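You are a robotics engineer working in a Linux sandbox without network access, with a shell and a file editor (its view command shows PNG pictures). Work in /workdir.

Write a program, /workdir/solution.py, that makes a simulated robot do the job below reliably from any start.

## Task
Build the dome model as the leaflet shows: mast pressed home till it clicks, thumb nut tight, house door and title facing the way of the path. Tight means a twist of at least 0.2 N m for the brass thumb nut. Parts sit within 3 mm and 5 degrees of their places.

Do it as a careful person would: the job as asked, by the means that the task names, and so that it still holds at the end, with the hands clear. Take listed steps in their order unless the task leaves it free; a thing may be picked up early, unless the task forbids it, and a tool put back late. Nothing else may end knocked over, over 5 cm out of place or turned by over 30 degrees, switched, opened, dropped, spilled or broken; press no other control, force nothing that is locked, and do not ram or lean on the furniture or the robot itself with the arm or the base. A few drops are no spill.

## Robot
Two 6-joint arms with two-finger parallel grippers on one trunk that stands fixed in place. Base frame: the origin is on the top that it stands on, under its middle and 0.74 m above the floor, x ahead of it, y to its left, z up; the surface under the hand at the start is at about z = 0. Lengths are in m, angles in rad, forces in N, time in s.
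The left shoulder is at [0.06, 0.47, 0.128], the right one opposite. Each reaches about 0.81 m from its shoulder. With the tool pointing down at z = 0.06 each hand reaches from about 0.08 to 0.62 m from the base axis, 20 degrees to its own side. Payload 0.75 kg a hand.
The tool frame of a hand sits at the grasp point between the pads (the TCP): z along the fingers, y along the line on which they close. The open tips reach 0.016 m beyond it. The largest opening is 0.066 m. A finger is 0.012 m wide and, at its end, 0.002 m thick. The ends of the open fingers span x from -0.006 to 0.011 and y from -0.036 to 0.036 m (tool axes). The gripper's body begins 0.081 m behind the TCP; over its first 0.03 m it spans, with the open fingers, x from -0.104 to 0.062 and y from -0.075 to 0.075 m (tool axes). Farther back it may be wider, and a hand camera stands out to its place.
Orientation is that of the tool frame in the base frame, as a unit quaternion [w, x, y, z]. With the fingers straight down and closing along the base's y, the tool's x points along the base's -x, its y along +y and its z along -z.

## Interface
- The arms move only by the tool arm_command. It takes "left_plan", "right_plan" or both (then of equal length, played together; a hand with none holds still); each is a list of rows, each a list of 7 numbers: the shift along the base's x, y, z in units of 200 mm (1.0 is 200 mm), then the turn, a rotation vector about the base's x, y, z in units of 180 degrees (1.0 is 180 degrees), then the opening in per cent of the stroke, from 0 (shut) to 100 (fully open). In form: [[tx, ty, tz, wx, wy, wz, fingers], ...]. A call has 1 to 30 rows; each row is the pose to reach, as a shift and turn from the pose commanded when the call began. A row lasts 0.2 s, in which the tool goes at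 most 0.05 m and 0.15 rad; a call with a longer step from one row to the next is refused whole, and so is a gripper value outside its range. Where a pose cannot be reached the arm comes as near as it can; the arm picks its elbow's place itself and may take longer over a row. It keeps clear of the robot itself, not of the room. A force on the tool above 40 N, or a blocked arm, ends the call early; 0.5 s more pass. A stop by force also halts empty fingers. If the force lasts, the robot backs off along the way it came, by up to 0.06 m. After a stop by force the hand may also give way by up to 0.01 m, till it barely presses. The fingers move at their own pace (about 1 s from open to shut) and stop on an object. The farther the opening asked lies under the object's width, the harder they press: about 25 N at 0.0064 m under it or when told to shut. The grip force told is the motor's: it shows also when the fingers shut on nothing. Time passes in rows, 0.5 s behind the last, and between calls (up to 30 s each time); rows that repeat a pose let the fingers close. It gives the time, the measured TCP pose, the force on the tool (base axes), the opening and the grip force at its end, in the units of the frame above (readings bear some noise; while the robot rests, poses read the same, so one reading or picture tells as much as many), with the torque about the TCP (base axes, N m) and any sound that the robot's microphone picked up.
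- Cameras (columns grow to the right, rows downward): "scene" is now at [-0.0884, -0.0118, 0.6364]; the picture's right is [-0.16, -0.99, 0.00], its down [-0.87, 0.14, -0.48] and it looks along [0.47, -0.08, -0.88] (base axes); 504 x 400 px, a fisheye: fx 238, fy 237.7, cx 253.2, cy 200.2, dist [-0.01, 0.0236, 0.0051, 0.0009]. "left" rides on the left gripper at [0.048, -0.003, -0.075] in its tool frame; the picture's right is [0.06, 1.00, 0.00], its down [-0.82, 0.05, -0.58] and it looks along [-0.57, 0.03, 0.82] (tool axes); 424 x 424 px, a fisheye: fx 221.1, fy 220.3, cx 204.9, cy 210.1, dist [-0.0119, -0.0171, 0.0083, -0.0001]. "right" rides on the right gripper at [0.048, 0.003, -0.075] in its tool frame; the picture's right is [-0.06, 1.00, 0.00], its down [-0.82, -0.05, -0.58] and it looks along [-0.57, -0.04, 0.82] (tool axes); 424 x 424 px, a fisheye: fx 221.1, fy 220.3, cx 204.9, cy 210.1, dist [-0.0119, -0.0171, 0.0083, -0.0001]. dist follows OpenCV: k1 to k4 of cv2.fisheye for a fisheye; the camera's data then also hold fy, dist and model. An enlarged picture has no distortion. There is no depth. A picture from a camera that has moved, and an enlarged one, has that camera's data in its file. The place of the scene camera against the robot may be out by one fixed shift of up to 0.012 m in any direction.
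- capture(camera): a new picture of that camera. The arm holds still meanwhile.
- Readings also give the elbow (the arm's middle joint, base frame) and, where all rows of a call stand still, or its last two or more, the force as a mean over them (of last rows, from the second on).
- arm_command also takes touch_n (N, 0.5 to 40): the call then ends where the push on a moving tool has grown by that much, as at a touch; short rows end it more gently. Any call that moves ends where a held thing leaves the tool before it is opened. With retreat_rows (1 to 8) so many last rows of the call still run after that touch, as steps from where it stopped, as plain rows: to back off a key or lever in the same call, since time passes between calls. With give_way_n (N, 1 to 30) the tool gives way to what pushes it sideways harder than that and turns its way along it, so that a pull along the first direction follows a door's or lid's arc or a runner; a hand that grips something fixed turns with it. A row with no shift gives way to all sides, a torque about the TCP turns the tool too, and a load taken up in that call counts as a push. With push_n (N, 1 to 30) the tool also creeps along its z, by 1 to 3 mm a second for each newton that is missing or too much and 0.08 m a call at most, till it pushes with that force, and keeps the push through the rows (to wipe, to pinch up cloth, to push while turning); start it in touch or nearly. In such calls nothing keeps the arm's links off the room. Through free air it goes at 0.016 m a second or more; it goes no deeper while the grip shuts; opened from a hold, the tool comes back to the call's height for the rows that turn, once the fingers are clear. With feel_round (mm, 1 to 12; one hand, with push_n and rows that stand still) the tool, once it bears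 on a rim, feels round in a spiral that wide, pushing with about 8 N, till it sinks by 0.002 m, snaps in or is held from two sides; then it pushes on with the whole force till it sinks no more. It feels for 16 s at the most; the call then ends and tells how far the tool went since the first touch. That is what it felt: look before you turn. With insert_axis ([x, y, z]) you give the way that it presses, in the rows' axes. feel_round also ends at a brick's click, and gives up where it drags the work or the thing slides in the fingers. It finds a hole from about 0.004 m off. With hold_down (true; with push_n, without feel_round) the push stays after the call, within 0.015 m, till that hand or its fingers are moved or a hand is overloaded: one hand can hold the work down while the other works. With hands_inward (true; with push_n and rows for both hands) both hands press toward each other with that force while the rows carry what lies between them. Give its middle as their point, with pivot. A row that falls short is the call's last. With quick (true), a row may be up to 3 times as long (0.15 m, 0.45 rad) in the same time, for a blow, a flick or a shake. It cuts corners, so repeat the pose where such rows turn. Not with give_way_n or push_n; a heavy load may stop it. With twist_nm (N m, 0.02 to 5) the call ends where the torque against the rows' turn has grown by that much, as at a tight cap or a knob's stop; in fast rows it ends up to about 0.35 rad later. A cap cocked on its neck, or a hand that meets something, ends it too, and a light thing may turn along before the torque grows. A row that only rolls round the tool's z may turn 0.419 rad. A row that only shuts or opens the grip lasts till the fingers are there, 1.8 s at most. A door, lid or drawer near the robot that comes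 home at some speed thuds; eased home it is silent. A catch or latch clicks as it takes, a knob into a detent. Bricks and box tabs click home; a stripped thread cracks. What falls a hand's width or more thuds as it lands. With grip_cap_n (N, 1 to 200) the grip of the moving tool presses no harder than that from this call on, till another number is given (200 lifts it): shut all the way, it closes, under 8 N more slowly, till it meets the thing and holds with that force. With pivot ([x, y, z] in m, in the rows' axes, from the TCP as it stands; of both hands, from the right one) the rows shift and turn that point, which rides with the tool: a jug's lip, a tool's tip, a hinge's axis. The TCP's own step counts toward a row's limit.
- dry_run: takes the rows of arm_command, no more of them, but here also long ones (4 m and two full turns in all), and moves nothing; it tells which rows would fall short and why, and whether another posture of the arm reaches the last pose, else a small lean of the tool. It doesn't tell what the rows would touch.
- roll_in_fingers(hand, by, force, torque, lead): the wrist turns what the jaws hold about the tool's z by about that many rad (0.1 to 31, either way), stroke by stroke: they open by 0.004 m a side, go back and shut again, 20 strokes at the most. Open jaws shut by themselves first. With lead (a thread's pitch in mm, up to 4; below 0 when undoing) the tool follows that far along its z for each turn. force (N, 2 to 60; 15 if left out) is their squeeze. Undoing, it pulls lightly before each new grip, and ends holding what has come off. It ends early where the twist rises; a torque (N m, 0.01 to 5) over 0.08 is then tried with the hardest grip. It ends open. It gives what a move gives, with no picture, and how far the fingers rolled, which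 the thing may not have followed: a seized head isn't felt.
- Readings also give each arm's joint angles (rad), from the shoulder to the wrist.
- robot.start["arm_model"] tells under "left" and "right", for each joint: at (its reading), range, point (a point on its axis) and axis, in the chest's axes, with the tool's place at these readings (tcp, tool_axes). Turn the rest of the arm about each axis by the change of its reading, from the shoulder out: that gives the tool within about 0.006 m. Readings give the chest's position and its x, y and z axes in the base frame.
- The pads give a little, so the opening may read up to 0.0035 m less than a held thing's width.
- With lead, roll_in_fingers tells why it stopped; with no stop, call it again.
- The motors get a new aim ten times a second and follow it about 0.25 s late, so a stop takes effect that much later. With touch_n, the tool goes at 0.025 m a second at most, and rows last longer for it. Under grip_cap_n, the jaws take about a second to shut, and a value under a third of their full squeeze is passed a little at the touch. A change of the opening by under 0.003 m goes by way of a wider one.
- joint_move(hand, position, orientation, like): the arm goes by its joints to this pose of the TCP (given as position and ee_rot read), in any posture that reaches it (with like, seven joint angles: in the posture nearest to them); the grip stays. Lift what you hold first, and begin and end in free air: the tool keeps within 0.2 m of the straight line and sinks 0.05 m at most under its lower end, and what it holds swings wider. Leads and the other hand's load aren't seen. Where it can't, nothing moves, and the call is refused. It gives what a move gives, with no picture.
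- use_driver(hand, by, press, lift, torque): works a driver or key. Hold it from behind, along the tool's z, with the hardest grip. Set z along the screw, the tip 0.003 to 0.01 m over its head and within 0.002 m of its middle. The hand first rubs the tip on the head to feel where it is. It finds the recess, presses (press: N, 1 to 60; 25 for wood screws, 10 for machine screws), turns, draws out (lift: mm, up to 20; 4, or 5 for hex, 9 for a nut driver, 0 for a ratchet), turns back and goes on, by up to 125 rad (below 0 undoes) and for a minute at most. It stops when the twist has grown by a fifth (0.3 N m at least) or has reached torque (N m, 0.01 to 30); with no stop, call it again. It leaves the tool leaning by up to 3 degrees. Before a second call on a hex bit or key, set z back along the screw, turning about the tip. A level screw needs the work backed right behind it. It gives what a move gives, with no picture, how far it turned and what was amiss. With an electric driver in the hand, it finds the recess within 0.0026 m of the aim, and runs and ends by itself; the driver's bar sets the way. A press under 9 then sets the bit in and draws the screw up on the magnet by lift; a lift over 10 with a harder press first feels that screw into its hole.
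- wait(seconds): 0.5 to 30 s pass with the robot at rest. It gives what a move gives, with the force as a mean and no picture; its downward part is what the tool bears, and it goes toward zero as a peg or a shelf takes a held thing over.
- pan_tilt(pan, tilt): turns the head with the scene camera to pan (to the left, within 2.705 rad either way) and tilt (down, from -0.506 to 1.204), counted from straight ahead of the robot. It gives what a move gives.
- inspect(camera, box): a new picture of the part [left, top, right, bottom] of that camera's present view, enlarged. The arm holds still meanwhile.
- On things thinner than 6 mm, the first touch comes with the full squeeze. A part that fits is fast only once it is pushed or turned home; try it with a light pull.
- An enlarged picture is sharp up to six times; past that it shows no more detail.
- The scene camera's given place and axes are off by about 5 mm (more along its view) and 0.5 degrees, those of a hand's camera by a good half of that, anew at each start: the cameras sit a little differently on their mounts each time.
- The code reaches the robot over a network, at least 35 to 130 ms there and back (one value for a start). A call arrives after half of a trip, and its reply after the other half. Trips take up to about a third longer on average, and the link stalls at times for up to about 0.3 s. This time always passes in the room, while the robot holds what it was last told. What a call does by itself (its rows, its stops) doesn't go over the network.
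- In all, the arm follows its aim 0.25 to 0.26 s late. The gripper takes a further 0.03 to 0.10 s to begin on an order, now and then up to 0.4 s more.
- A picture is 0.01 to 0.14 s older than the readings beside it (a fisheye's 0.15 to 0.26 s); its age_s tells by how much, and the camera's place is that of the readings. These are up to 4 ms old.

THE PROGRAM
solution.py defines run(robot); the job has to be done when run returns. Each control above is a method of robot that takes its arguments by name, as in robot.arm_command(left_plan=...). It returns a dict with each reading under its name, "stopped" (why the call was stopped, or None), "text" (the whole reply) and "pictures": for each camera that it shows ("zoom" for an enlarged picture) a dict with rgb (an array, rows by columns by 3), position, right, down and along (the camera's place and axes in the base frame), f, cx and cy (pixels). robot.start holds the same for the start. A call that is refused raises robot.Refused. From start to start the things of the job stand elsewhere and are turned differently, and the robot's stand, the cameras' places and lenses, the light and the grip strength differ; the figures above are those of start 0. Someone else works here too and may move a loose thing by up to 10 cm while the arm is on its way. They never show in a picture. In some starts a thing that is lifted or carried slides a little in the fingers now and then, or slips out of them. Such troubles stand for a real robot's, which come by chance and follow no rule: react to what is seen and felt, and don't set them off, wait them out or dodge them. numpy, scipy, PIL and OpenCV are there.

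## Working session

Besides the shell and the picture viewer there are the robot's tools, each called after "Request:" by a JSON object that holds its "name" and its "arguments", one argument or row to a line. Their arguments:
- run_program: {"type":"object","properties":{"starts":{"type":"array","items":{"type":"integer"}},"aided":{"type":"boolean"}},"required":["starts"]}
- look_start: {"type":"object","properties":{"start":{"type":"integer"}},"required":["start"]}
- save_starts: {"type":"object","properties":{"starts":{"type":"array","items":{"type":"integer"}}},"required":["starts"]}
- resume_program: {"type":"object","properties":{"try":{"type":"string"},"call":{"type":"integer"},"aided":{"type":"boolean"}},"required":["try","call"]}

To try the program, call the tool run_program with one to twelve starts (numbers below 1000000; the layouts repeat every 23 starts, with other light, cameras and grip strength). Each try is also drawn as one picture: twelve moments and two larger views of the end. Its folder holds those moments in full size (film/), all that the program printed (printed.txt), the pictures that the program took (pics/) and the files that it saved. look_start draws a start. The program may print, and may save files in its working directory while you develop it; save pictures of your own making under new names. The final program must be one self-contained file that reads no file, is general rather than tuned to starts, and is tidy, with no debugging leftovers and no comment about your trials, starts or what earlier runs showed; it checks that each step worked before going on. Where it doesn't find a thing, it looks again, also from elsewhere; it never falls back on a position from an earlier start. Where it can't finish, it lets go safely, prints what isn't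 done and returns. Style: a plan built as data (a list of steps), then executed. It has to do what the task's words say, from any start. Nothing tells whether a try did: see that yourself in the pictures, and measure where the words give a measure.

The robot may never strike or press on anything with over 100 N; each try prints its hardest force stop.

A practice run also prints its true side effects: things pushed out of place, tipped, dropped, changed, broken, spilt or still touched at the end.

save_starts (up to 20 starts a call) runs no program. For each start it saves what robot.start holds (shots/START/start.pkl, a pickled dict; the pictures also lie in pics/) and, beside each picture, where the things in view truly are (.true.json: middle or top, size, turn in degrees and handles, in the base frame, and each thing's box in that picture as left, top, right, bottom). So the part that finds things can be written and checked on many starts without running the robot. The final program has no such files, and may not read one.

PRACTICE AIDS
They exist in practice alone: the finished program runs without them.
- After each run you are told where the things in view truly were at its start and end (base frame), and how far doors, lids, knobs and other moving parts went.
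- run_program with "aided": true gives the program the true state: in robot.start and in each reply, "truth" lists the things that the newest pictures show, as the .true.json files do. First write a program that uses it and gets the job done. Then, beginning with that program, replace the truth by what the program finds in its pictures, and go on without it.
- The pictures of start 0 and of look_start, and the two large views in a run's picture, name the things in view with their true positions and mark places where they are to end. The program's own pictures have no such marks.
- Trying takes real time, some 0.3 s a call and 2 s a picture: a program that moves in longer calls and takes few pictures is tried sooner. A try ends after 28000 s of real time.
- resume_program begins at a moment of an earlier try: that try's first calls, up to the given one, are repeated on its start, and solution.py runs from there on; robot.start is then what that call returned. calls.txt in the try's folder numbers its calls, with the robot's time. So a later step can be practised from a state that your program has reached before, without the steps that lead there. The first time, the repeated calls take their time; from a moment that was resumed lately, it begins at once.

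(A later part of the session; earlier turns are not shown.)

```bash
cd /workdir && cat src/30_fit.py src/35_find.py
```

```text
# ---------------------------------------------------------------- fitting shapes to pictures

class Body:
    """A rigid thing with a pose in the frame of its parent (none: the world, whose z = 0 is the table)."""

    def __init__(self, name, shape=None, T=None, parent=None):
        self.name, self.shape, self.parent = name, shape, parent
        self.T = np.eye(4) if T is None else T

    @property
    def world(self):
        return self.T if self.parent is None else self.parent.world @ self.T

    @property
    def at(self):
        return self.world[:3, 3]

    def chain(self):
        return [self] + (self.parent.chain() if self.parent else [])

    def attach(self, parent, world=None):
        world = self.world if world is None else world
        self.parent, self.T = parent, inv(parent.world) @ world if parent else world


class View:
    """A picture with its lens; eye is the body that stands for the camera."""

    def __init__(self, picture, eye):
        self.rgb, self.eye = np.ascontiguousarray(picture["rgb"]), eye
        self.focal = np.array([picture["f"], picture.get("fy", picture["f"])], float)
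        self.centre = np.array([picture["cx"], picture["cy"]], float)
        self.dist = picture.get("dist")
        self.size = np.array(self.rgb.shape[1::-1])
        self.smooth = cv2.GaussianBlur(self.rgb.astype(np.float32), (0, 0), 0.7)

    def _bend(self, angle):
        return 1 + sum(k * angle ** (2 * i + 2) for i, k in enumerate(self.dist))

    def project(self, points):
        """Pixels of points that are given in the camera's axes."""
        if self.dist is None:
            return points[..., :2] / np.maximum(points[..., 2:], 1e-4) * self.focal + self.centre
        off = np.maximum(np.linalg.norm(points[..., :2], axis=-1, keepdims=True), 1e-9)
        angle = np.minimum(np.arctan2(off, points[..., 2:]), 1.4)
        return points[..., :2] / off * angle * self._bend(angle) * self.focal + self.centre

    def rays(self, pixels):
        flat = (np.asarray(pixels, float) - self.centre) / self.focal
        if self.dist is None:
            return unit(np.concatenate([flat, np.ones_like(flat[..., :1])], -1))
        angle = off = np.linalg.norm(flat, axis=-1, keepdims=True)
        for _ in range(6):
            angle = off / self._bend(np.minimum(angle, 1.4))
        return np.concatenate([unit(flat) * np.sin(angle), np.cos(angle)], -1)

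    def pixels(self, points):
        return self.project(apply(inv(self.eye.world), points))

    def on_level(self, pixels, z):
        """Where the rays of these pixels meet the level z of the world."""
        T = self.eye.world
        rays = self.rays(pixels) @ T[:3, :3].T
        return T[:3, 3] + rays * (z - T[2, 3]) / np.minimum(rays[..., 2:], -1e-3)

    def inside(self, pixels, margin=3):
        ok = ((pixels > margin) & (pixels < self.size - 1 - margin)).all(-1)
        return ok & (np.linalg.norm((pixels - self.centre) / self.focal, axis=-1) < (1.0 if self.dist is not None else 1.7))

    def colours(self, pixels):
        grid = np.asarray(pixels, np.float32).reshape(len(pixels), -1, 2)
        taken = cv2.remap(self.smooth, grid, None, cv2.INTER_LINEAR, borderMode=cv2.BORDER_REPLICATE)
        return taken.reshape(*np.shape(pixels)[:-1], 3)


def first_hits(tris, rays):
    """For each ray from the origin, the distance to the nearest triangle and its index (-1: none)."""
    sides = np.cross(np.roll(tris, -1, 1), np.roll(tris, -2, 1))
    volume = (tris[:, 0] * sides[:, 0]).sum(1)
    usable = (np.abs(volume) > 1e-16) & (tris[..., 2] > 0).any(1)
    sides /= np.where(usable, volume, 1)[:, None, None]
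    flat = tris[..., :2] / np.maximum(tris[..., 2:], 1e-6)
    low, high = flat.min(1), flat.max(1)
    spots = rays[:, :2] / np.maximum(rays[:, 2:], 1e-6)
    nearness, index = np.zeros(len(rays)), np.full(len(rays), -1)
    splits = max(1, int(np.sqrt(len(rays) / 120)))
    for strip in np.array_split(np.argsort(spots[:, 0]), splits):
        for tile in np.array_split(strip[np.argsort(spots[strip, 1])], splits):
            near = np.flatnonzero(usable & (high >= spots[tile].min(0)).all(1) & (low <= spots[tile].max(0)).all(1))
            if len(near):
                a, b, c = (sides[near, i] @ rays[tile].T for i in range(3))
                hit = (a + b + c) * ((a >= 0) & (b >= 0) & (c >= 0))
                nearness[tile] = hit.max(0)
                index[tile] = np.where(nearness[tile] > 0, near[hit.argmax(0)], -1)
    return 1 / np.maximum(nearness, 1e-3), index


def tone(rgb):
    """Log brightness and two log colour ratios: steps in these do not depend on exposure or colour cast."""
    r, g, b = np.moveaxis(np.log(np.maximum(rgb, 0) + 10.0), -1, 0)
    return np.stack([(r + g + b) / 3, r - g, (r + g) / 2 - b], -1)


class Outline:
    """Points on the edges of some bodies that a view should show, with the step in tone across each."""

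    def __init__(self, view, bodies, scene, most=450):
        self.view, self.bodies = view, bodies
        to_eye = inv(view.eye.world)
        found = [self._candidates(body, to_eye @ body.world, most) for body in bodies]
        self.owner = np.concatenate([np.full(len(f[0]), i) for i, f in enumerate(found)])
        self.local, self.along, self.edge = (np.concatenate(x) for x in zip(*found))
        self.step = np.zeros((len(self.owner), 3))
        if not len(self.owner):
            return
        scene = [body for body in dict.fromkeys([*bodies, *scene]) if body is not view.eye.parent]
        tris = np.concatenate([apply(to_eye @ body.world, body.shape.tris) for body in scene])
        paints = np.concatenate([body.shape.paints for body in scene])
        normals = unit(np.cross(tris[:, 1] - tris[:, 0], tris[:, 2] - tris[:, 0]))
        normals *= -np.sign((normals * tris[:, 0]).sum(1, keepdims=True))
        lit = paints * (0.48 + 0.52 * np.clip(normals @ to_eye[:3, 2], -0.3, 1))[:, None]
        tones = tone(np.vstack([lit, PAINT["table"]]))
        points, pixels, across = self.place()
        rays = np.concatenate([unit(points), view.rays(pixels - 1.5 * across), view.rays(pixels + 1.5 * across)])
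        depth, index = (x.reshape(3, -1) for x in first_hits(tris, rays))
        self.step = tones[index[2]] - tones[index[1]]
        same = (np.abs(self.step).sum(1) < 0.01) & (np.abs((normals[index[1]] * normals[index[2]]).sum(1)) > 0.9)
        finger = (paints[index[1:]] == PAINT["black"]).all(-1) & (index[1:] >= 0)
        own = np.array([(body.shape.paints[0] == PAINT["black"]).all() for body in bodies])[self.owner]
        keep = (depth[0] > np.linalg.norm(points, axis=1) - 0.6 * MM) & ~same & (own | ~finger.any(0))
        for name in ("owner", "local", "along", "edge", "step"):
            setattr(self, name, getattr(self, name)[keep])

    def _candidates(self, body, T, most):
        shape, view = body.shape, self.view
        ends, wings = apply(T, shape.ends), apply(T, shape.wings)
        side = np.einsum("ej,ewj->ew", np.cross(ends[:, 0], ends[:, 1]), wings)
        drawn = np.flatnonzero((shape.sharp | (side[:, 0] * side[:, 1] > 0)) & (ends[..., 2] > 0.01).any(1))
        lengths = np.arccos(np.clip((unit(ends[drawn, 0]) * unit(ends[drawn, 1])).sum(1), -1, 1)) * view.focal[0]
        marks = np.cumsum(lengths)
        spots = np.arange(1.5, marks[-1] if len(marks) else 0, 3.0)
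        which = np.searchsorted(marks, spots)
        part, edge = 1 - (marks[which] - spots) / lengths[which], drawn[which]
        along = shape.ends[edge, 1] - shape.ends[edge, 0]
        local = shape.ends[edge, 0] + part[:, None] * along
        points = apply(T, local)
        seen = np.flatnonzero(view.inside(view.project(points)) & (points[:, 2] > 0.02))
        seen = seen[::len(seen) // (2 * most) + 1]
        return local[seen], unit(along[seen]), np.c_[edge, part][seen]

    def place(self):
        """The points in the camera's axes, their pixels, and the picture's direction across each edge."""
        to_eye = inv(self.view.eye.world)
        T = np.array([to_eye @ body.world for body in self.bodies])[self.owner]
        points = np.einsum("nij,nj->ni", T[:, :3, :3], self.local) + T[:, :3, 3]
        pixels = self.view.project(points)
        along = unit(self.view.project(points + 1e-5 * np.einsum("nij,nj->ni", T[:, :3, :3], self.along)) - pixels)
        return points, pixels, along[:, ::-1] * (-1, 1)

    def search(self, pixels, across, reach, choices=4):
        """The likeliest edges in the picture across each point: their offsets in pixels and their merits."""
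        steps = np.arange(-reach - 3, reach + 4)
        lines = pixels[:, None] + steps[:, None] * across[:, None]
        beside = across[:, None, ::-1] * (1, -1)
        colours = sum(self.view.colours(lines + k * beside) for k in (-1.2, 0, 1.2)) / 3
        slope = np.linalg.norm(colours[:, 3:-1] - colours[:, 1:-3], axis=2)
        before, here, after = slope[:, :-2], slope[:, 1:-1], slope[:, 2:]
        tones = tone(colours)
        seen, step = (tones[:, 5:-1] + tones[:, 6:] - tones[:, 1:-5] - tones[:, :-6]) / 2, self.step[:, None]
        colour = np.linalg.norm(step[..., 1:], axis=2, keepdims=True)
        loose = 0.3 * colour + 0.2 * np.abs(seen[..., :1])
        slack = np.concatenate([0.35 + 0.4 * np.abs(step[..., :1]) + 0 * loose, 0.12 + loose, 0.15 + loose], 2)
        merit = np.exp(-0.5 * (((seen - 0.9 * step) / slack) ** 2).sum(2))
        merit *= np.clip((np.linalg.norm(seen, axis=2) - 0.06) / 0.15, 0, 1) * np.clip((here - 3) / 8, 0, 1)
        merit *= (here >= before) & (here > after) & self.view.inside(lines[:, 3:-3], 1)
        offsets = steps[3:-3] + np.clip(0.5 * (before - after) / np.minimum(before - 2 * here + after, -1e-6), -0.5, 0.5)
        best = np.argsort(-merit, axis=1)[:, :choices]
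        return np.take_along_axis(offsets, best, 1), np.take_along_axis(merit, best, 1)

    def slopes(self, points, pixels, across, free):
        """How far each point moves across its edge, in pixels, for small moves of the free bodies."""
        eye = self.view.eye.world
        push = np.stack([((self.view.project(points + 1e-6 * e) - pixels) * across).sum(1) for e in np.eye(3)], 1)
        push, places = push @ eye[:3, :3].T / 1e-6, apply(eye, points)
        columns = []
        for body in free:
            sign = np.array([body in b.chain() for b in self.bodies], float)[self.owner] - (body in self.view.eye.chain())
            T = body.world
            columns.append(sign[:, None] * np.c_[push @ T[:3, :3], np.cross(places - T[:3, 3], push) @ T[:3, :3]])
        return np.concatenate(columns, 1)


class Fit:
    """Moves the free bodies until the edges of the wanted ones lie on those in the pictures.

    free gives the covariance of each body's present pose, in its own axes; scene lists what else may hide an edge.
    """

    def __init__(self, views, wanted, free, scene=(), reaches=(24, 8, 4), tries=6):
        self.free, self.rng = list(free), np.random.default_rng(0)
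        self.scale = block_diag(*(np.linalg.cholesky(free[body]) for body in self.free))
        first = [body.T.copy() for body in self.free]
        for stage, reach in enumerate(reaches):
            if stage < 2:
                self.outlines = [o for o in (Outline(v, wanted, scene) for v in views) if len(o.owner)]
            if not self.outlines:
                self.hit, self.owner, self.cov, self.score = np.zeros(0), np.zeros(0), self.scale @ self.scale.T, 0.0
                break
            moved = np.concatenate([six_of(inv(T) @ body.T) for T, body in zip(first, self.free)])
            change = self.scale @ self._solve(reach, np.linalg.solve(self.scale, moved), tries if stage == 0 else 1)
            for body, six in zip(self.free, change.reshape(-1, 6)):
                body.T = body.T @ nudge(six)
        self.wanted = list(wanted)

    def _solve(self, reach, moved, tries):
        rows = []
        for outline in self.outlines:
            points, pixels, across = outline.place()
            rows.append((outline.slopes(points, pixels, across, self.free) @ self.scale,
                         *outline.search(pixels, across, reach), outline.owner))
        J, offsets, merits, self.owner = (np.concatenate(x) for x in zip(*rows))
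        best = None
        for attempt in range(tries):
            x = np.zeros(len(moved))
            widths = np.geomspace(max(reach * 0.5, 1.0), 0.7, 9 if reach > 5 else 4)
            if attempt:
                x = self.rng.normal(size=len(x))
                x *= min(1.0, 0.45 * reach / max(np.sqrt(np.mean((J @ x) ** 2)), 1e-9))
                widths = np.geomspace(max(reach * 0.25, 1.0), 0.7, 9)
            for width in widths:
                weights = merits * np.exp(-0.5 * ((offsets - (J @ x)[:, None]) / width) ** 2)
                weights /= weights.sum(1, keepdims=True) + 0.06
                trust = 0.15 / (width ** 2 + 0.5)
                info = trust * (J.T * weights.sum(1)) @ J + np.eye(len(x))
                x = np.linalg.solve(info, trust * J.T @ (weights * offsets).sum(1) - moved)
            near = (merits * np.exp(-0.5 * ((offsets - (J @ x)[:, None]) / 1.2) ** 2)).max(1)
            score = np.log1p(near / 0.1).sum() - 2 * ((x + moved) ** 2).sum()
            if best is None or score > best[0]:
                best = score, x, info, near
        self.score, x, info, near = best
        self.hit = near > 0.06
        self.cov = self.scale @ np.linalg.solve(info, self.scale.T)
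        return x

    def support(self, body):
        """The share of the body's visible edges that the pictures bear out."""
        hits = self.hit[self.owner == self.wanted.index(body)]
        return float(hits.sum() / (len(hits) + 8))

    def doubt(self, body):
        """The covariance that is left of a free body's pose."""
        i = 6 * self.free.index(body)
        return self.cov[i:i + 6, i:i + 6]


# ---------------------------------------------------------------- searching pictures by colour

TABLE_GRID = np.stack(np.meshgrid(np.arange(-0.06, 0.74, 0.0025), np.arange(-0.66, 0.66, 0.0025), indexing="ij"), -1)
SHADES = {PAINT["brass"]: (-0.45, 0.5), PAINT["walnut"]: (-0.8, 0.0), PAINT["white"]: (-0.2, 0.15)}


def on_table(z):
    return np.dstack([TABLE_GRID, np.full(TABLE_GRID.shape[:2], z)])


def white_balance(view):
    """The factors that give the table, the commonest thing in view, its known colour."""
    pixels = view.pixels(on_table(0.0)[30:230:3, 30:-30:3])
    colours = view.colours(pixels)[view.inside(pixels)]
    tones = tone(colours)
    centre = np.median(tones, axis=0)
    for width in (0.3, 0.15, 0.1):
        near = np.linalg.norm((tones - centre) * (0.3, 1, 1), axis=1) < width
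        centre = np.median(tones[near], axis=0)
    return np.array(PAINT["table"]) / np.median(colours[near], axis=0)


def likeness(tones, paint):
    """How well these tones agree with a paint, lit or in shade: 0 to 1."""
    own = tone(np.array(paint, float))
    off = tones - own
    off[..., 0] -= np.clip(off[..., 0], *SHADES.get(tuple(paint), (-0.3, 0.15)))
    hue = unit(own[1:])
    off[..., 1:] -= 0.6 * (off[..., 1:] @ hue)[..., None] * hue * min(1.0, norm(own[1:]) / 0.4)
    return np.exp(-0.5 * ((off / (0.16, *[0.06 + 0.06 * norm(own[1:])] * 2)) ** 2).sum(-1))


def exposure(whole, close):
    """How much brighter the whole view shows what is in an enlarged picture from the same camera."""
    pixels = np.stack(np.meshgrid(*(np.linspace(0.1, 0.9, 20) * size for size in close.size)), -1)
    return np.median((whole.colours(whole.project(close.rays(pixels))) + 1) / (close.colours(pixels) + 1))


def steps_in(tones):
    """The steps in tone along the rows and columns of a picture, weak ones made nearly as large as strong ones."""
    steps = np.dstack(np.gradient(tones, axis=(0, 1)))
    return (steps / (np.linalg.norm(steps, axis=2, keepdims=True) + 0.06)).astype(np.float32)


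class Search:
    """Looks for a thing, with what stands in it, in one view; covers are triangles that hide it."""

    def __init__(self, view, balance, group, covers):
        self.view, self.balance, self.kind = view, balance, group[0].kind
        self.tris = np.concatenate([apply(inv(group[0].world) @ member.world, member.shape.tris) for member in group])
        self.paints = np.concatenate([member.shape.paints for member in group])
        covers = apply(inv(view.eye.world), covers)
        self.covered = np.zeros(view.size[::-1], np.uint8)
        for corners in view.project(covers[(unit(covers)[..., 2] > 0.4).all(1)]):
            cv2.fillConvexPoly(self.covered, np.round(corners).astype(np.int32), 1)

    def _sample(self, pixels):
        """The tones at these pixels, and whether each is open to view."""
        column, row = np.moveaxis(np.clip(np.round(pixels), 0, self.view.size - 1).astype(int), -1, 0)
        return tone(self.view.colours(pixels) * self.balance), self.view.inside(pixels, 0) & (self.covered[row, column] == 0)

    def _points_in(self, key, count=50):
        tris, rng = self.tris[(self.paints == PAINT[key]).all(1)], np.random.default_rng(0)
        areas = np.linalg.norm(np.cross(tris[:, 1] - tris[:, 0], tris[:, 2] - tris[:, 0]), axis=1)
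        return (rng.dirichlet((1, 1, 1), count)[:, None] @ rng.choice(tris, count, p=areas / areas.sum()))[:, 0]

    def spots(self, count):
        """Places where the thing's key colours show as its shape would put them, best first."""
        kind, size = self.kind, max(1, int(self.kind.radius / 0.06))
        pitch, points = 0.0025 * size, {key: self._points_in(key) for key in kind.keys}

        @functools.cache
        def level(key, centimetres):
            tones, clear = self._sample(self.view.pixels(on_table(centimetres / 100 + 0.004)[::size, ::size]))
            return (likeness(tones, PAINT[key]) * clear).astype(np.float32)

        def share(key, T):
            cells = np.round(apply(T, points[key]) / (pitch, pitch, 0.01)).astype(int)
            return sum(np.roll(level(key, z), (-x, -y), (0, 1)) for x, y, z in cells) / len(cells)

        poses = [turn_z(yaw) @ rest for rest in kind.rests for yaw in kind.yaws(rest, 30 / size)]
        heat = functools.reduce(np.maximum, (sum(np.sqrt(share(key, T)) for key in kind.keys) ** 2 for T in poses))
        width = max(0.4 * kind.radius, 0.01) / pitch
        heat -= 0.8 * cv2.GaussianBlur(heat, (0, 0), 2 * width)
        peaks = (heat == cv2.dilate(heat, np.ones((2 * int(width) + 1,) * 2))) & (heat > 0.01)
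        places = on_table(apply(kind.rests[0], kind.middle)[2])[::size, ::size]
        return places[peaks][np.argsort(-heat[peaks])[:count]]

    def guesses(self, spot, level, cells=64, slide=16):
        """For each way of resting on the level near the spot: poses with how well they match, best first."""
        view, kind = self.view, self.kind
        to_eye, pixel = inv(view.eye.world), view.pixels(spot)
        pitch = 2.3 * kind.radius / norm(apply(to_eye, spot)) * view.focal[0] / cells
        steps = (np.arange(cells + 2 * slide) - (cells + 2 * slide - 1) / 2) * pitch
        grid = pixel + np.stack(np.meshgrid(steps, steps), -1)
        rays = view.rays(grid[slide:-slide, slide:-slide]).reshape(-1, 3)
        tones, clear = self._sample(grid)
        paints, painted = np.unique(self.paints, axis=0, return_inverse=True)
        likes = [np.where(clear, likeness(tones, paint), 0.25).astype(np.float32) for paint in paints]
        seen = steps_in(tones) * clear[..., None]
        for rest in kind.rests:
            height, found = level + apply(rest, kind.middle)[2], []
            for yaw in kind.yaws(rest, 6 if kind.radius > 0.1 else 12):
                T = shift(*view.on_level(pixel, height)[:2], level) @ turn_z(yaw) @ rest
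                index = first_hits(apply(to_eye @ T, self.tris), rays)[1].reshape(cells, cells)
                drawn = steps_in(tone(np.vstack([self.paints, PAINT["table"]]))[index])
                score = sum(cv2.matchTemplate(seen[..., i], drawn[..., i], cv2.TM_CCORR) for i in range(6))
                score *= 0.7 / ((drawn ** 2).sum() + 1)
                masks = [((painted.ravel()[index] == i) & (index >= 0)).astype(np.float32) for i in range(len(likes))]
                weights = np.array([mask.sum() for mask in masks]) ** 0.8 + 1e-6
                for like, mask, weight in zip(likes, masks, 0.5 * weights / weights.sum()):
                    score += float(weight) * cv2.matchTemplate(like, mask / max(mask.sum(), 1), cv2.TM_CCORR)
                _, best, _, place = cv2.minMaxLoc(score)
                T[:3, 3] += view.on_level(pixel + (np.array(place) - slide) * pitch, height) - view.on_level(pixel, height)
                found.append((best, T))
            yield sorted(found, key=FIRST, reverse=True)
```

```bash
cd /workdir && cat src/50_rig.py src/60_plan.py
```

```text
# ---------------------------------------------------------------- what is where

ON_TABLE, ROUGHLY = spread(1.5, 0.15, 0.04, 0.4), spread(6, 3, 1, 5)
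LOOSE, SEATED, FAST = spread(2.5, 1.5, 1.5, 4), spread(0.7, 1.5, 1.5, 2.5), spread(0.1, 0.1, 0.15, 0.2)
IN_FINGERS = np.diag([2.5 * MM, 0.7 * MM, 2.5 * MM, 2.5 * DEG, 4 * DEG, 2 * DEG]) ** 2
STANDS = {BOARD: 20 * MM, RACK: 9 * MM, HOLDER: 9 * MM}
Sighting = collections.namedtuple("Sighting", "merit support score T")


class Thing(Body):
    """A body of a known kind; known tells whether it has been found, fast whether it has clicked home."""

    def __init__(self, name, kind, T=None, parent=None):
        super().__init__(name, kind.shape, T, parent)
        self.kind, self.known, self.fast = kind, False, False

    @property
    def middle(self):
        return apply(self.world, self.kind.middle)

    def loosely(self, cov):
        """The covariance in its own axes of a spread that is meant about its middle, in upright axes."""
        return spread_about(pose(self.world[:3, :3].T, self.kind.middle), cov)


class Rig:
    """The robot, and what its cameras have told of the things round it."""

    def __init__(self, robot, things):
        self.robot, self.things = robot, things
        self.heard = []
        self.arms = [Arm(self, side) for side in ("left", "right")]
        self.camera = Camera(self, "scene")
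        self.stand = Body("robot", Shape(stand_faces([arm.link.shoulder for arm in self.arms])))

    def call(self, name, **arguments):
        reply = getattr(self.robot, name)(**arguments)
        self.heard += [str(reply["heard"])] if reply.get("heard") else []
        if "left_position" in reply:
            for arm in self.arms:
                arm.read(reply)
        return reply

    def other(self, arm):
        return self.arms[arm is self.arms[0]]

    def holder_of(self, thing):
        return next((arm for arm in self.arms if arm.held is thing), None)

    def known(self):
        return [thing for thing in self.things if thing.known]

    def riders(self, thing):
        """The things that stand in or on this one."""
        return [other for other in self.things if thing in other.chain()[1:]]

    def scene(self):
        return self.known() + [body for arm in self.arms for body in (arm.hand, *arm.fingers.values())]

    def slack(self, thing):
        """How far a thing may be from where it was last seen."""
        if thing.kind in STANDS:
            return ON_TABLE
        if self.holder_of(thing):
            return spread_about(inv(thing.T) @ shift(*PAD), IN_FINGERS)
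        return FAST if thing.fast else SEATED if thing.parent else thing.loosely(LOOSE)

    def fit(self, views, wanted, free, needed, least=0.4, **options):
        """A fit that is kept only where it bears out the needed bodies; the hands that took part learn from it."""
        arms = [arm for arm in self.arms if any(arm.hand in body.chain() for body in wanted + [v.eye for v in views])]
        free = {**{arm.hand: arm.doubt() for arm in arms}, **free}
        before = [body.T for body in free]
        fit = Fit(views, wanted, free, self.scene(), **options)
        missed = [body for body in needed if fit.support(body) < least]
        trace_fit(self, fit, views, before, missed)
        if missed:
            for body, T in zip(free, before):
                body.T = T
        else:
            for arm in arms:
                arm.learn(fit.doubt(arm.hand))
        return missed

    def look(self, arm, needed, focus, also=()):
        """Looks with all three cameras and sets the poses right; returns the needed things that are not there."""
        views = [arm.camera.whole(), self.camera.close_up(focus), self.other(arm).camera.close_up(focus)]
        views = [view for view in views if view]
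        stands = [thing for thing in self.known() if thing.kind in STANDS and norm(thing.at - focus.mean(0)) < 0.35]
        wanted = list(dict.fromkeys([*needed, *also, *stands]))
        free = {thing: self.slack(thing) for thing in wanted}
        return (self.fit(views, wanted, free, needed, reaches=(14, 7, 4))
                and self.fit(views, wanted, {thing: 6 * cov for thing, cov in free.items()}, needed, reaches=(36, 12, 4), tries=20))

    def still_there(self, thing):
        """Checks with the scene camera that a thing is about where it was."""
        group, close = [thing] + self.riders(thing), self.camera.close_up(ball(thing.middle, 1.3 * thing.kind.radius))
        return close and not self.fit([close], group, {thing: 4 * self.slack(thing)}, [thing], 0.6, reaches=(16, 8, 4))

    def true_up_camera(self, arm):
        """Finds how a hand's camera sits on its mount, from the fingers in its picture."""
        eye, tips = arm.camera.eye, Body("fingertips", T=shift(z=16 * MM), parent=arm.hand)
        eye.attach(tips)
        Fit([arm.camera.lens], list(arm.fingers.values()), {tips: spread(3, 3, 0.8, 0.8)}, reaches=(20, 10, 5, 3), tries=12)
        eye.attach(arm.hand)

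    def true_up_scene(self, board):
        """Sets the scene camera's pose so that the board lies flat on the table."""
        corners = apply(board.world, rectangle(130, 110, 0) * MM)
        views = [self.camera.close_up(ball(corner, 0.1)) for corner in corners]
        if self.fit(views, [board], {board: ROUGHLY}, [board], reaches=(12, 6, 3)):
            raise Trouble("the board is not seen clearly")
        flat = shift(*board.at[:2], STANDS[BOARD]) @ turn_z(heading(board.T[:, 0]))
        self.camera.eye.T, board.T = flat @ inv(board.T) @ self.camera.eye.T, flat

    def level_at(self, point, thing):
        for stand in self.known():
            if stand.kind in STANDS and thing.kind not in STANDS:
                local, points = apply(inv(stand.world), point), stand.shape.points
                if (local > points.min(0))[:2].all() and (local < points.max(0))[:2].all():
                    return STANDS[stand.kind]
        return 0.0

    def covers(self, thing):
        """The triangles of known things in front of which the thing can hardly show."""
        covers = [np.zeros((0, 3, 3))]
        for other in self.known():
            tris = apply(other.world, other.shape.tris)
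            behind = thing.kind not in STANDS and (other.kind in STANDS or other.kind is LEAFLET)
            covers.append(tris[tris[..., 2].mean(1) > 0.7 * thing.kind.height + 0.02] if behind else tris)
        return np.concatenate(covers)

    def sightings(self, thing, camera, view, doubt):
        """Searches the camera's whole view for the thing, and tries the likeliest places close up, one by one."""
        kind, group = thing.kind, [thing] + self.riders(thing)
        balance, covers = white_balance(view), self.covers(thing)

        def fitted(close, score, T):
            thing.attach(None, T)
            fit = Fit([close], group, {thing: thing.loosely(doubt)}, self.scene(), (20, 8, 4))
            support = fit.hit.sum() / (len(fit.hit) + 8)
            return Sighting(support + 0.7 * score, support, score, thing.T)

        search = Search(view, balance, group, covers)
        rough = [max((found[0] for found in search.guesses(spot, self.level_at(spot, thing))), key=FIRST)
                 for spot in search.spots(7)]
        for _, T in sorted(rough, key=FIRST, reverse=True)[:4]:
            spot = apply(T, kind.middle)
            close = camera.close_up(ball(spot, 1.4 * kind.radius))
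            if close:
                search = Search(close, balance * exposure(view, close), group, covers)
                best = max((fitted(close, *guess) for found in search.guesses(spot, self.level_at(spot, thing))
                            for guess in distinct(found, 6 // len(kind.rests))), key=FIRST)
                beside = [best.T @ shift(y=side * 34 * MM) for side in (1, -1) if kind is RACK]
                yield max([best] + [fitted(close, best.score, T) for T in beside], key=FIRST)

    def find(self, thing, camera, view, doubt=ROUGHLY):
        """Sets the thing, with what stands in it, where the camera shows it; tells whether it does."""
        group, best = [thing] + self.riders(thing), Sighting(0, 0, 0, thing.world)
        for member in group:
            member.known = False
        for seen in self.sightings(thing, camera, view, doubt):
            trace("find", thing.name, thing.middle / MM, round(heading(seen.T[:, 0]) / DEG), seen.T[2, :3], f'{seen.support:.2f}/{seen.score:.2f}')
            if seen.support > 0.55 and seen.score > 0.2:
                best = max(best, seen, key=FIRST)
            if best.merit > 1.1:
                break
        thing.attach(None, best.T)
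        for member in group:
            member.known = best.merit > 0
        return thing.known


def distinct(found, count):
    """The first few of these scored poses that are turned differently."""
    kept = []
    for score, T in found:
        if len(kept) < count and all(norm(rotvec(inv(T) @ other)) > 0.3 for _, other in kept):
            kept.append((score, T))
    return kept


# ---------------------------------------------------------------- choosing grasps and ways

Grasp = collections.namedtuple("Grasp", "T width cost")
Place = collections.namedtuple("Place", "base T")

TIP_CLOUD = FINGERS[1].cloud(4 * MM)[FINGERS[1].cloud(4 * MM)[:, 2] > -35 * MM]
KNUCKLE_CLOUD = FINGERS[1].cloud(9 * MM)[FINGERS[1].cloud(9 * MM)[:, 2] <= -35 * MM]
JOINT_RANGE = np.array([(-2.6, 2.6), (-1.7, 1.12), (0.42, 2.95), (-2.2, 2.2), (0.3, 2.1), (-2.9, 2.9)])
JOINT_EASE = np.array([(-2.0, 2.0), (-1.5, 0.95), (0.75, 2.7), (-1.2, 1.2), (0.6, 1.95), (-2.6, 2.6)])
PALM_CORNERS = PALM.points[PALM.points[:, 2] > -0.15]
STAND_OFF, TOUCHING, ROOMY = 60 * MM, 1.5 * MM, 25 * MM


def spare_for(width):
    """The opening with which the fingers come to a thing of this width."""
    return min(STROKE, 1.15 * width + 14 * MM)


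def hand_clouds(gap):
    """Points on the fingertips and on the rest of a hand, in the tool's axes."""
    tips, knuckles = (np.vstack([(points + (0, gap / 2, 0)) * (1, side, 1) for side in (1, -1)])
                      for points in (TIP_CLOUD, KNUCKLE_CLOUD))
    return tips, np.vstack([knuckles, PALM.cloud(14 * MM)])


def limb_cloud(arm, q):
    """Points on the forearm and the upper half of the upper arm."""
    joints = arm.link.frames(q + arm.errors[3:9])[1] + arm.errors[:3]
    ends = ((joints[1] + joints[2]) / 2, joints[2]), (joints[2], joints[4])
    return np.vstack([np.linspace(a, b, 12) + side for a, b in ends for side in ball(0, 0.035)])


def strain(arm, poses):
    """How awkward each of these poses is for the arm; infinite where it is out of reach."""
    q = arm.angles_for(poses)
    wrist = poses[..., :3, :3] @ arm.link.wrist + poses[..., :3, 3] - arm.link.shoulder
    fine = ((q > JOINT_RANGE[:, 0]) & (q < JOINT_RANGE[:, 1])).all(-1) & (np.linalg.norm(wrist[..., :2], axis=-1) > 0.11)
    beyond = (q - np.clip(q, *JOINT_EASE.T)) / np.abs(JOINT_RANGE - JOINT_EASE).min(1)
    return np.where(fine, (beyond ** 2).sum(-1) + 0.02 * q[..., 5] ** 2, np.inf)


@functools.cache
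def grasps_of(kind):
    """The tool's poses on a part, but for those that its likenesses add."""
    grasps, room, tips = [], Room([kind.shape.cloud(2 * MM)], floor=False), np.array([(-2, 0, 16), (8, 0, 16)]) * MM
    for rank, (point, axis, width) in enumerate(kind.pinches):
        straight = unit(cross(axis, cross(axis, UP)))
        for angle in (0, *(side * a for a in (10, 20, 30, 45, 60, 75, 90, 110, 135) for side in (1, -1))):
            z = rot(axis * angle * DEG) @ straight
            for y in (axis, -axis):
                T = pose(np.c_[cross(y, z), y, z], point) @ shift(*-PAD)
                for rest in kind.rests:
                    down = -(rest @ T)[2, 2]
                    if down > 0.45 and abs((rest @ T)[2, 1]) < 0.2:
                        T = T @ shift(z=min(0, apply(rest @ T, tips)[:, 2].min() - 1.3 * MM) / down)
                if all(room.round_hand(T @ shift(z=-back), spare_for(width)) > 2 * MM for back in (0, 0.015, 0.03)):
                    grasps.append(Grasp(T, width, 0.25 * rank + 0.4 * (kind is RIB and T[0, 0] < 0)))
    return grasps


class Room:
    """Things to keep clear of, as points on their surfaces."""

    def __init__(self, clouds, floor=True):
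        self.tree, self.floor = cKDTree(np.vstack(clouds), balanced_tree=False, compact_nodes=False), floor

    def round(self, points, most=ROOMY):
        """How near these points come to anything, up to most."""
        nearest = min(most, self.tree.query(points, distance_upper_bound=most)[0].min())
        return min(nearest, points[:, 2].min() + TOUCHING) if self.floor else nearest

    def round_hand(self, T, gap, most=10 * MM):
        tips, bulk = hand_clouds(gap)
        return min(self.round(apply(T, tips), most), self.round(apply(T, bulk), most + 8 * MM) - 8 * MM)

    def round_arm(self, arm, q, gap, most=10 * MM):
        limbs = self.round(limb_cloud(arm, q), most + 15 * MM) - 15 * MM
        return min(limbs, self.round_hand(arm.pose_at(q), gap, most))


def room_of(rig, without=None, arms=()):
    """The known things, the low clutter in line with the leaflet, the robot's stand and these arms."""
    clouds = [apply(thing.world, thing.shape.cloud()) for thing in rig.known() if thing is not without]
    clouds.append(rig.stand.shape.cloud(8 * MM))
    for leaflet in (thing for thing in rig.known() if thing.kind is LEAFLET):
        clouds.append(apply(leaflet.world, np.mgrid[0.06:0.2:0.01, -0.55:0.55:0.01, 0.04:0.041].reshape(3, -1).T))
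    if not all(thing.known for thing in rig.things if thing.kind in STANDS):
        clouds.append(np.mgrid[0.1:0.7:0.01, -0.6:0.6:0.01, 0.15:0.151].reshape(3, -1).T)
    for arm in arms:
        clouds += [apply(arm.hand.T, np.vstack(hand_clouds(arm.gap))), limb_cloud(arm, arm.q)]
    return Room(clouds)


def way_to(rig, arm, goal):
    """Joint angles through which the arm and its load get to the goal with room to spare."""
    room, end, rng = room_of(rig, arm.held, [rig.other(arm)]), arm.angles_for(goal), np.random.default_rng(0)
    if np.isnan(end).any():
        raise Trouble(f"the {arm.side} arm cannot reach")
    load = apply(arm.held.T, arm.held.shape.cloud(5 * MM)) if arm.held else None
    gap = arm.gap if arm.held else max(arm.gap, arm.opening)

    def room_at(q):
        hand = room.round_arm(arm, q, gap, ROOMY)
        return hand if load is None else min(hand, room.round(apply(arm.pose_at(q), load)))

    ends = [(arm.pose_at(q)[:3, 3], 0.75 * room_at(q) - MM) for q in (arm.q, end)]

    def is_clear(q):
        at = arm.pose_at(q)[:3, 3]
        return room_at(q) >= min(0.95 * ROOMY, *(least + 0.2 * norm(at - place) for place, least in ends))

    back = np.array([0, -1, 0, 0, 1, 0])
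    for attempt in range(400):
        if attempt < 36:
            lifts = 0.1 * np.array(sorted(itertools.product(range(6), repeat=2), key=sum)[attempt])
            vias = [q + lift * back for q, lift in zip((arm.q, end), lifts) if lift]
        else:
            vias = [q + rng.uniform(0, 0.6) * back + rng.normal(size=6) * attempt / 800 for q in (arm.q, end)]
        corners = [arm.q, *(np.clip(q, *JOINT_RANGE.T) for q in vias), end]
        checks = arm.sweep(corners, 0.015, 0.08)
        if all(is_clear(checks[i]) for i in rng.permutation(len(checks))):
            return arm.sweep(corners)
    raise Trouble(f"no clear way for the {arm.side} arm")


def world_of(place):
    return place.T if place.base is None else place.base.world @ place.T


class Route:
    """The cheapest way of taking a part to its seat; where no one grasp will do, it is set down in between.

    sockets are other places in which the part may stand for a while; shunned lists poses at which an arm has failed.
    """

    def __init__(self, rig, part, seat, sockets=(), shunned=()):
        self.rig, self.part, self.shunned, self.room = rig, part, shunned, room_of(rig, part)
        self.likes = np.array(part.kind.likes)
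        self.places, self.sockets = [Place(part.parent, part.T), seat], list(sockets)

    def rise(self, place):
        """How far the part has to go up from this place to be free of everything."""
        points, heights = apply(world_of(place), self.part.shape.cloud(5 * MM)), np.arange(0.03, 0.16, 0.01)
        return next((z for z in heights if self.room.round(points + z * UP) > 0.7 * ROOMY), heights[-1])

    def table_places(self):
        """Free places on the table between the arms."""
        kind, spots = self.part.kind, []
        grid = np.mgrid[0.06:0.52:0.02, -0.3:0.31:0.02, 0.015:0.016].reshape(3, -1).T
        free = self.room.tree.query(grid)[0] - kind.radius
        far = np.max([np.linalg.norm(grid - arm.link.shoulder, axis=1) for arm in self.rig.arms], axis=0)
        for i in np.argsort(far - 3 * np.minimum(free, 0.04)):
            if free[i] > 0.012 and len(spots) < 10 and all(norm(grid[i] - spot) > 0.07 for spot in spots):
                spots.append(grid[i])
        rest = kind.rests[0]
        return [Place(None, shift(*spot[:2]) @ turn_z(yaw) @ rest) for spot in spots for yaw in kind.yaws(rest, 30)]

    def reach_costs(self, place, holds):
        """For each hold and likeness, the cost of the hand's pose at this place, as far as the arm alone goes."""
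        rise, costs = self.rise(place) if place.base else 0.04, []
        for arm, group in itertools.groupby(holds, key=lambda hold: hold[0]):
            hands = world_of(place) @ self.likes @ np.array([grasp.T for _, grasp in group])[:, None]
            fine = (hands[..., 2, 2] < 0) & ((hands[..., 2, :3] @ PALM_CORNERS.T).min(-1) + hands[..., 2, 3] > 0.012)
            for T in (T for other, T in self.shunned if other is arm):
                fine &= np.abs((hands - T)[..., :3, :] * (1, 1, 1, 20)).max((-1, -2)) > 0.3
            cost, hands = np.full(fine.shape, np.inf), hands[fine]
            cost[fine] = strain(arm, np.array([hands, hands @ shift(z=-STAND_OFF), shift(z=rise) @ hands])).max(0)
            cost[fine] += (np.arccos(np.minimum(-hands[:, 2, 2], 1)) / (55 * DEG)) ** 2
            costs.append(cost)
        return np.concatenate(costs), rise

    def room_cost(self, arm, hand, width, rise):
        """The cost of what is near as the open hand comes to this pose and goes straight up from it."""
        least = self.room.round_arm(arm, arm.angles_for(hand), spare_for(width))
        for T in [hand @ shift(z=-STAND_OFF * k / 3) for k in (1, 2, 3)] + [shift(z=z) @ hand for z in (0.015, rise / 2, rise)]:
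            if least < TOUCHING:
                return np.inf
            least = min(least, self.room.round_hand(T, spare_for(width)))
        return 1.5 * (1 - least / (10 * MM)) ** 2

    def search(self, places, holds, held):
        """The cost of the best route, and its steps as indices of place, hold and likeness."""
        costs, rises = zip(*(self.reach_costs(place, holds) for place in places))
        costs, checked = np.array(costs), set()
        if held:
            costs[0], costs[0, -1, 0] = np.inf, 0
            checked.add((0, len(holds) - 1, 0))
        tolls = np.array([0, 0] + [2 + (place.base is None and len(self.sockets) > 0) for place in places[2:]])
        own, best = np.array([grasp.cost for _, grasp in holds]), costs.min(2)
        while True:
            total, steps = cheapest(best, own, tolls)
            steps = [(p, h, int(costs[p, h].argmin())) for p, h in steps]
            if checked.issuperset(steps):
                return total, steps
            for p, h, k in set(steps) - checked:
                arm, grasp = holds[h]
                costs[p, h, k] += self.room_cost(arm, world_of(places[p]) @ self.likes[k] @ grasp.T, grasp.width, rises[p])
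                best[p, h] = costs[p, h].min()
            checked.update(steps)

    def next_leg(self):
        """The arm and its grasp, the place that it should bring the part to, and the part's likeness there."""
        holder = self.rig.holder_of(self.part)
        holds = [(arm, grasp) for arm in self.rig.arms for grasp in grasps_of(self.part.kind)]
        if holder:
            holds.append((holder, holder.grasp._replace(T=inv(self.part.T), cost=0)))
        places = self.places
        total, steps = self.search(places, holds, holder)
        if total > 4:
            places = self.places + self.sockets + self.table_places()
            total, steps = self.search(places, holds, holder)
        if total == np.inf:
            raise Trouble(f"no grasp takes the {self.part.name} to its place")
        (_, h, first), (p, _, second) = steps[:2]
        arm, grasp = holds[h]
        trace("plan", self.part.name, round(total, 2), [(p, holds[h][0].side[0], h, round(angle_between((world_of(places[p]) @ self.likes[k] @ holds[h][1].T)[:3, 2], -UP) / DEG)) for p, h, k in steps])
        return arm, grasp._replace(T=self.likes[first] @ grasp.T), places[p], self.likes[second] @ inv(self.likes[first])


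def cheapest(costs, own, tolls):
    """The cheapest chain of holds from place 0 to place 1: its cost and its pairs of place and hold.

    costs has a row for each place and a column for each hold; own is each hold's cost and tolls each place's.
    """
    reach, trail, totals = np.where(np.arange(len(costs)) == 0, 0, np.inf), [], []
    for _ in range(3):
        taking = reach[:, None] + costs
        leaving = taking.min(0) + own + costs
        reach = leaving.min(1) + tolls
        trail.append((taking.argmin(0), leaving.argmin(1)))
        totals.append(reach[1])
    steps, place = [], 1
    for taken_at, left_by in trail[int(np.argmin(totals))::-1] if min(totals) < np.inf else ():
        hold = int(left_by[place])
        steps[:0] = [(int(taken_at[hold]), hold), (place, hold)]
        place = steps[0][0]
    return min(totals), steps
```

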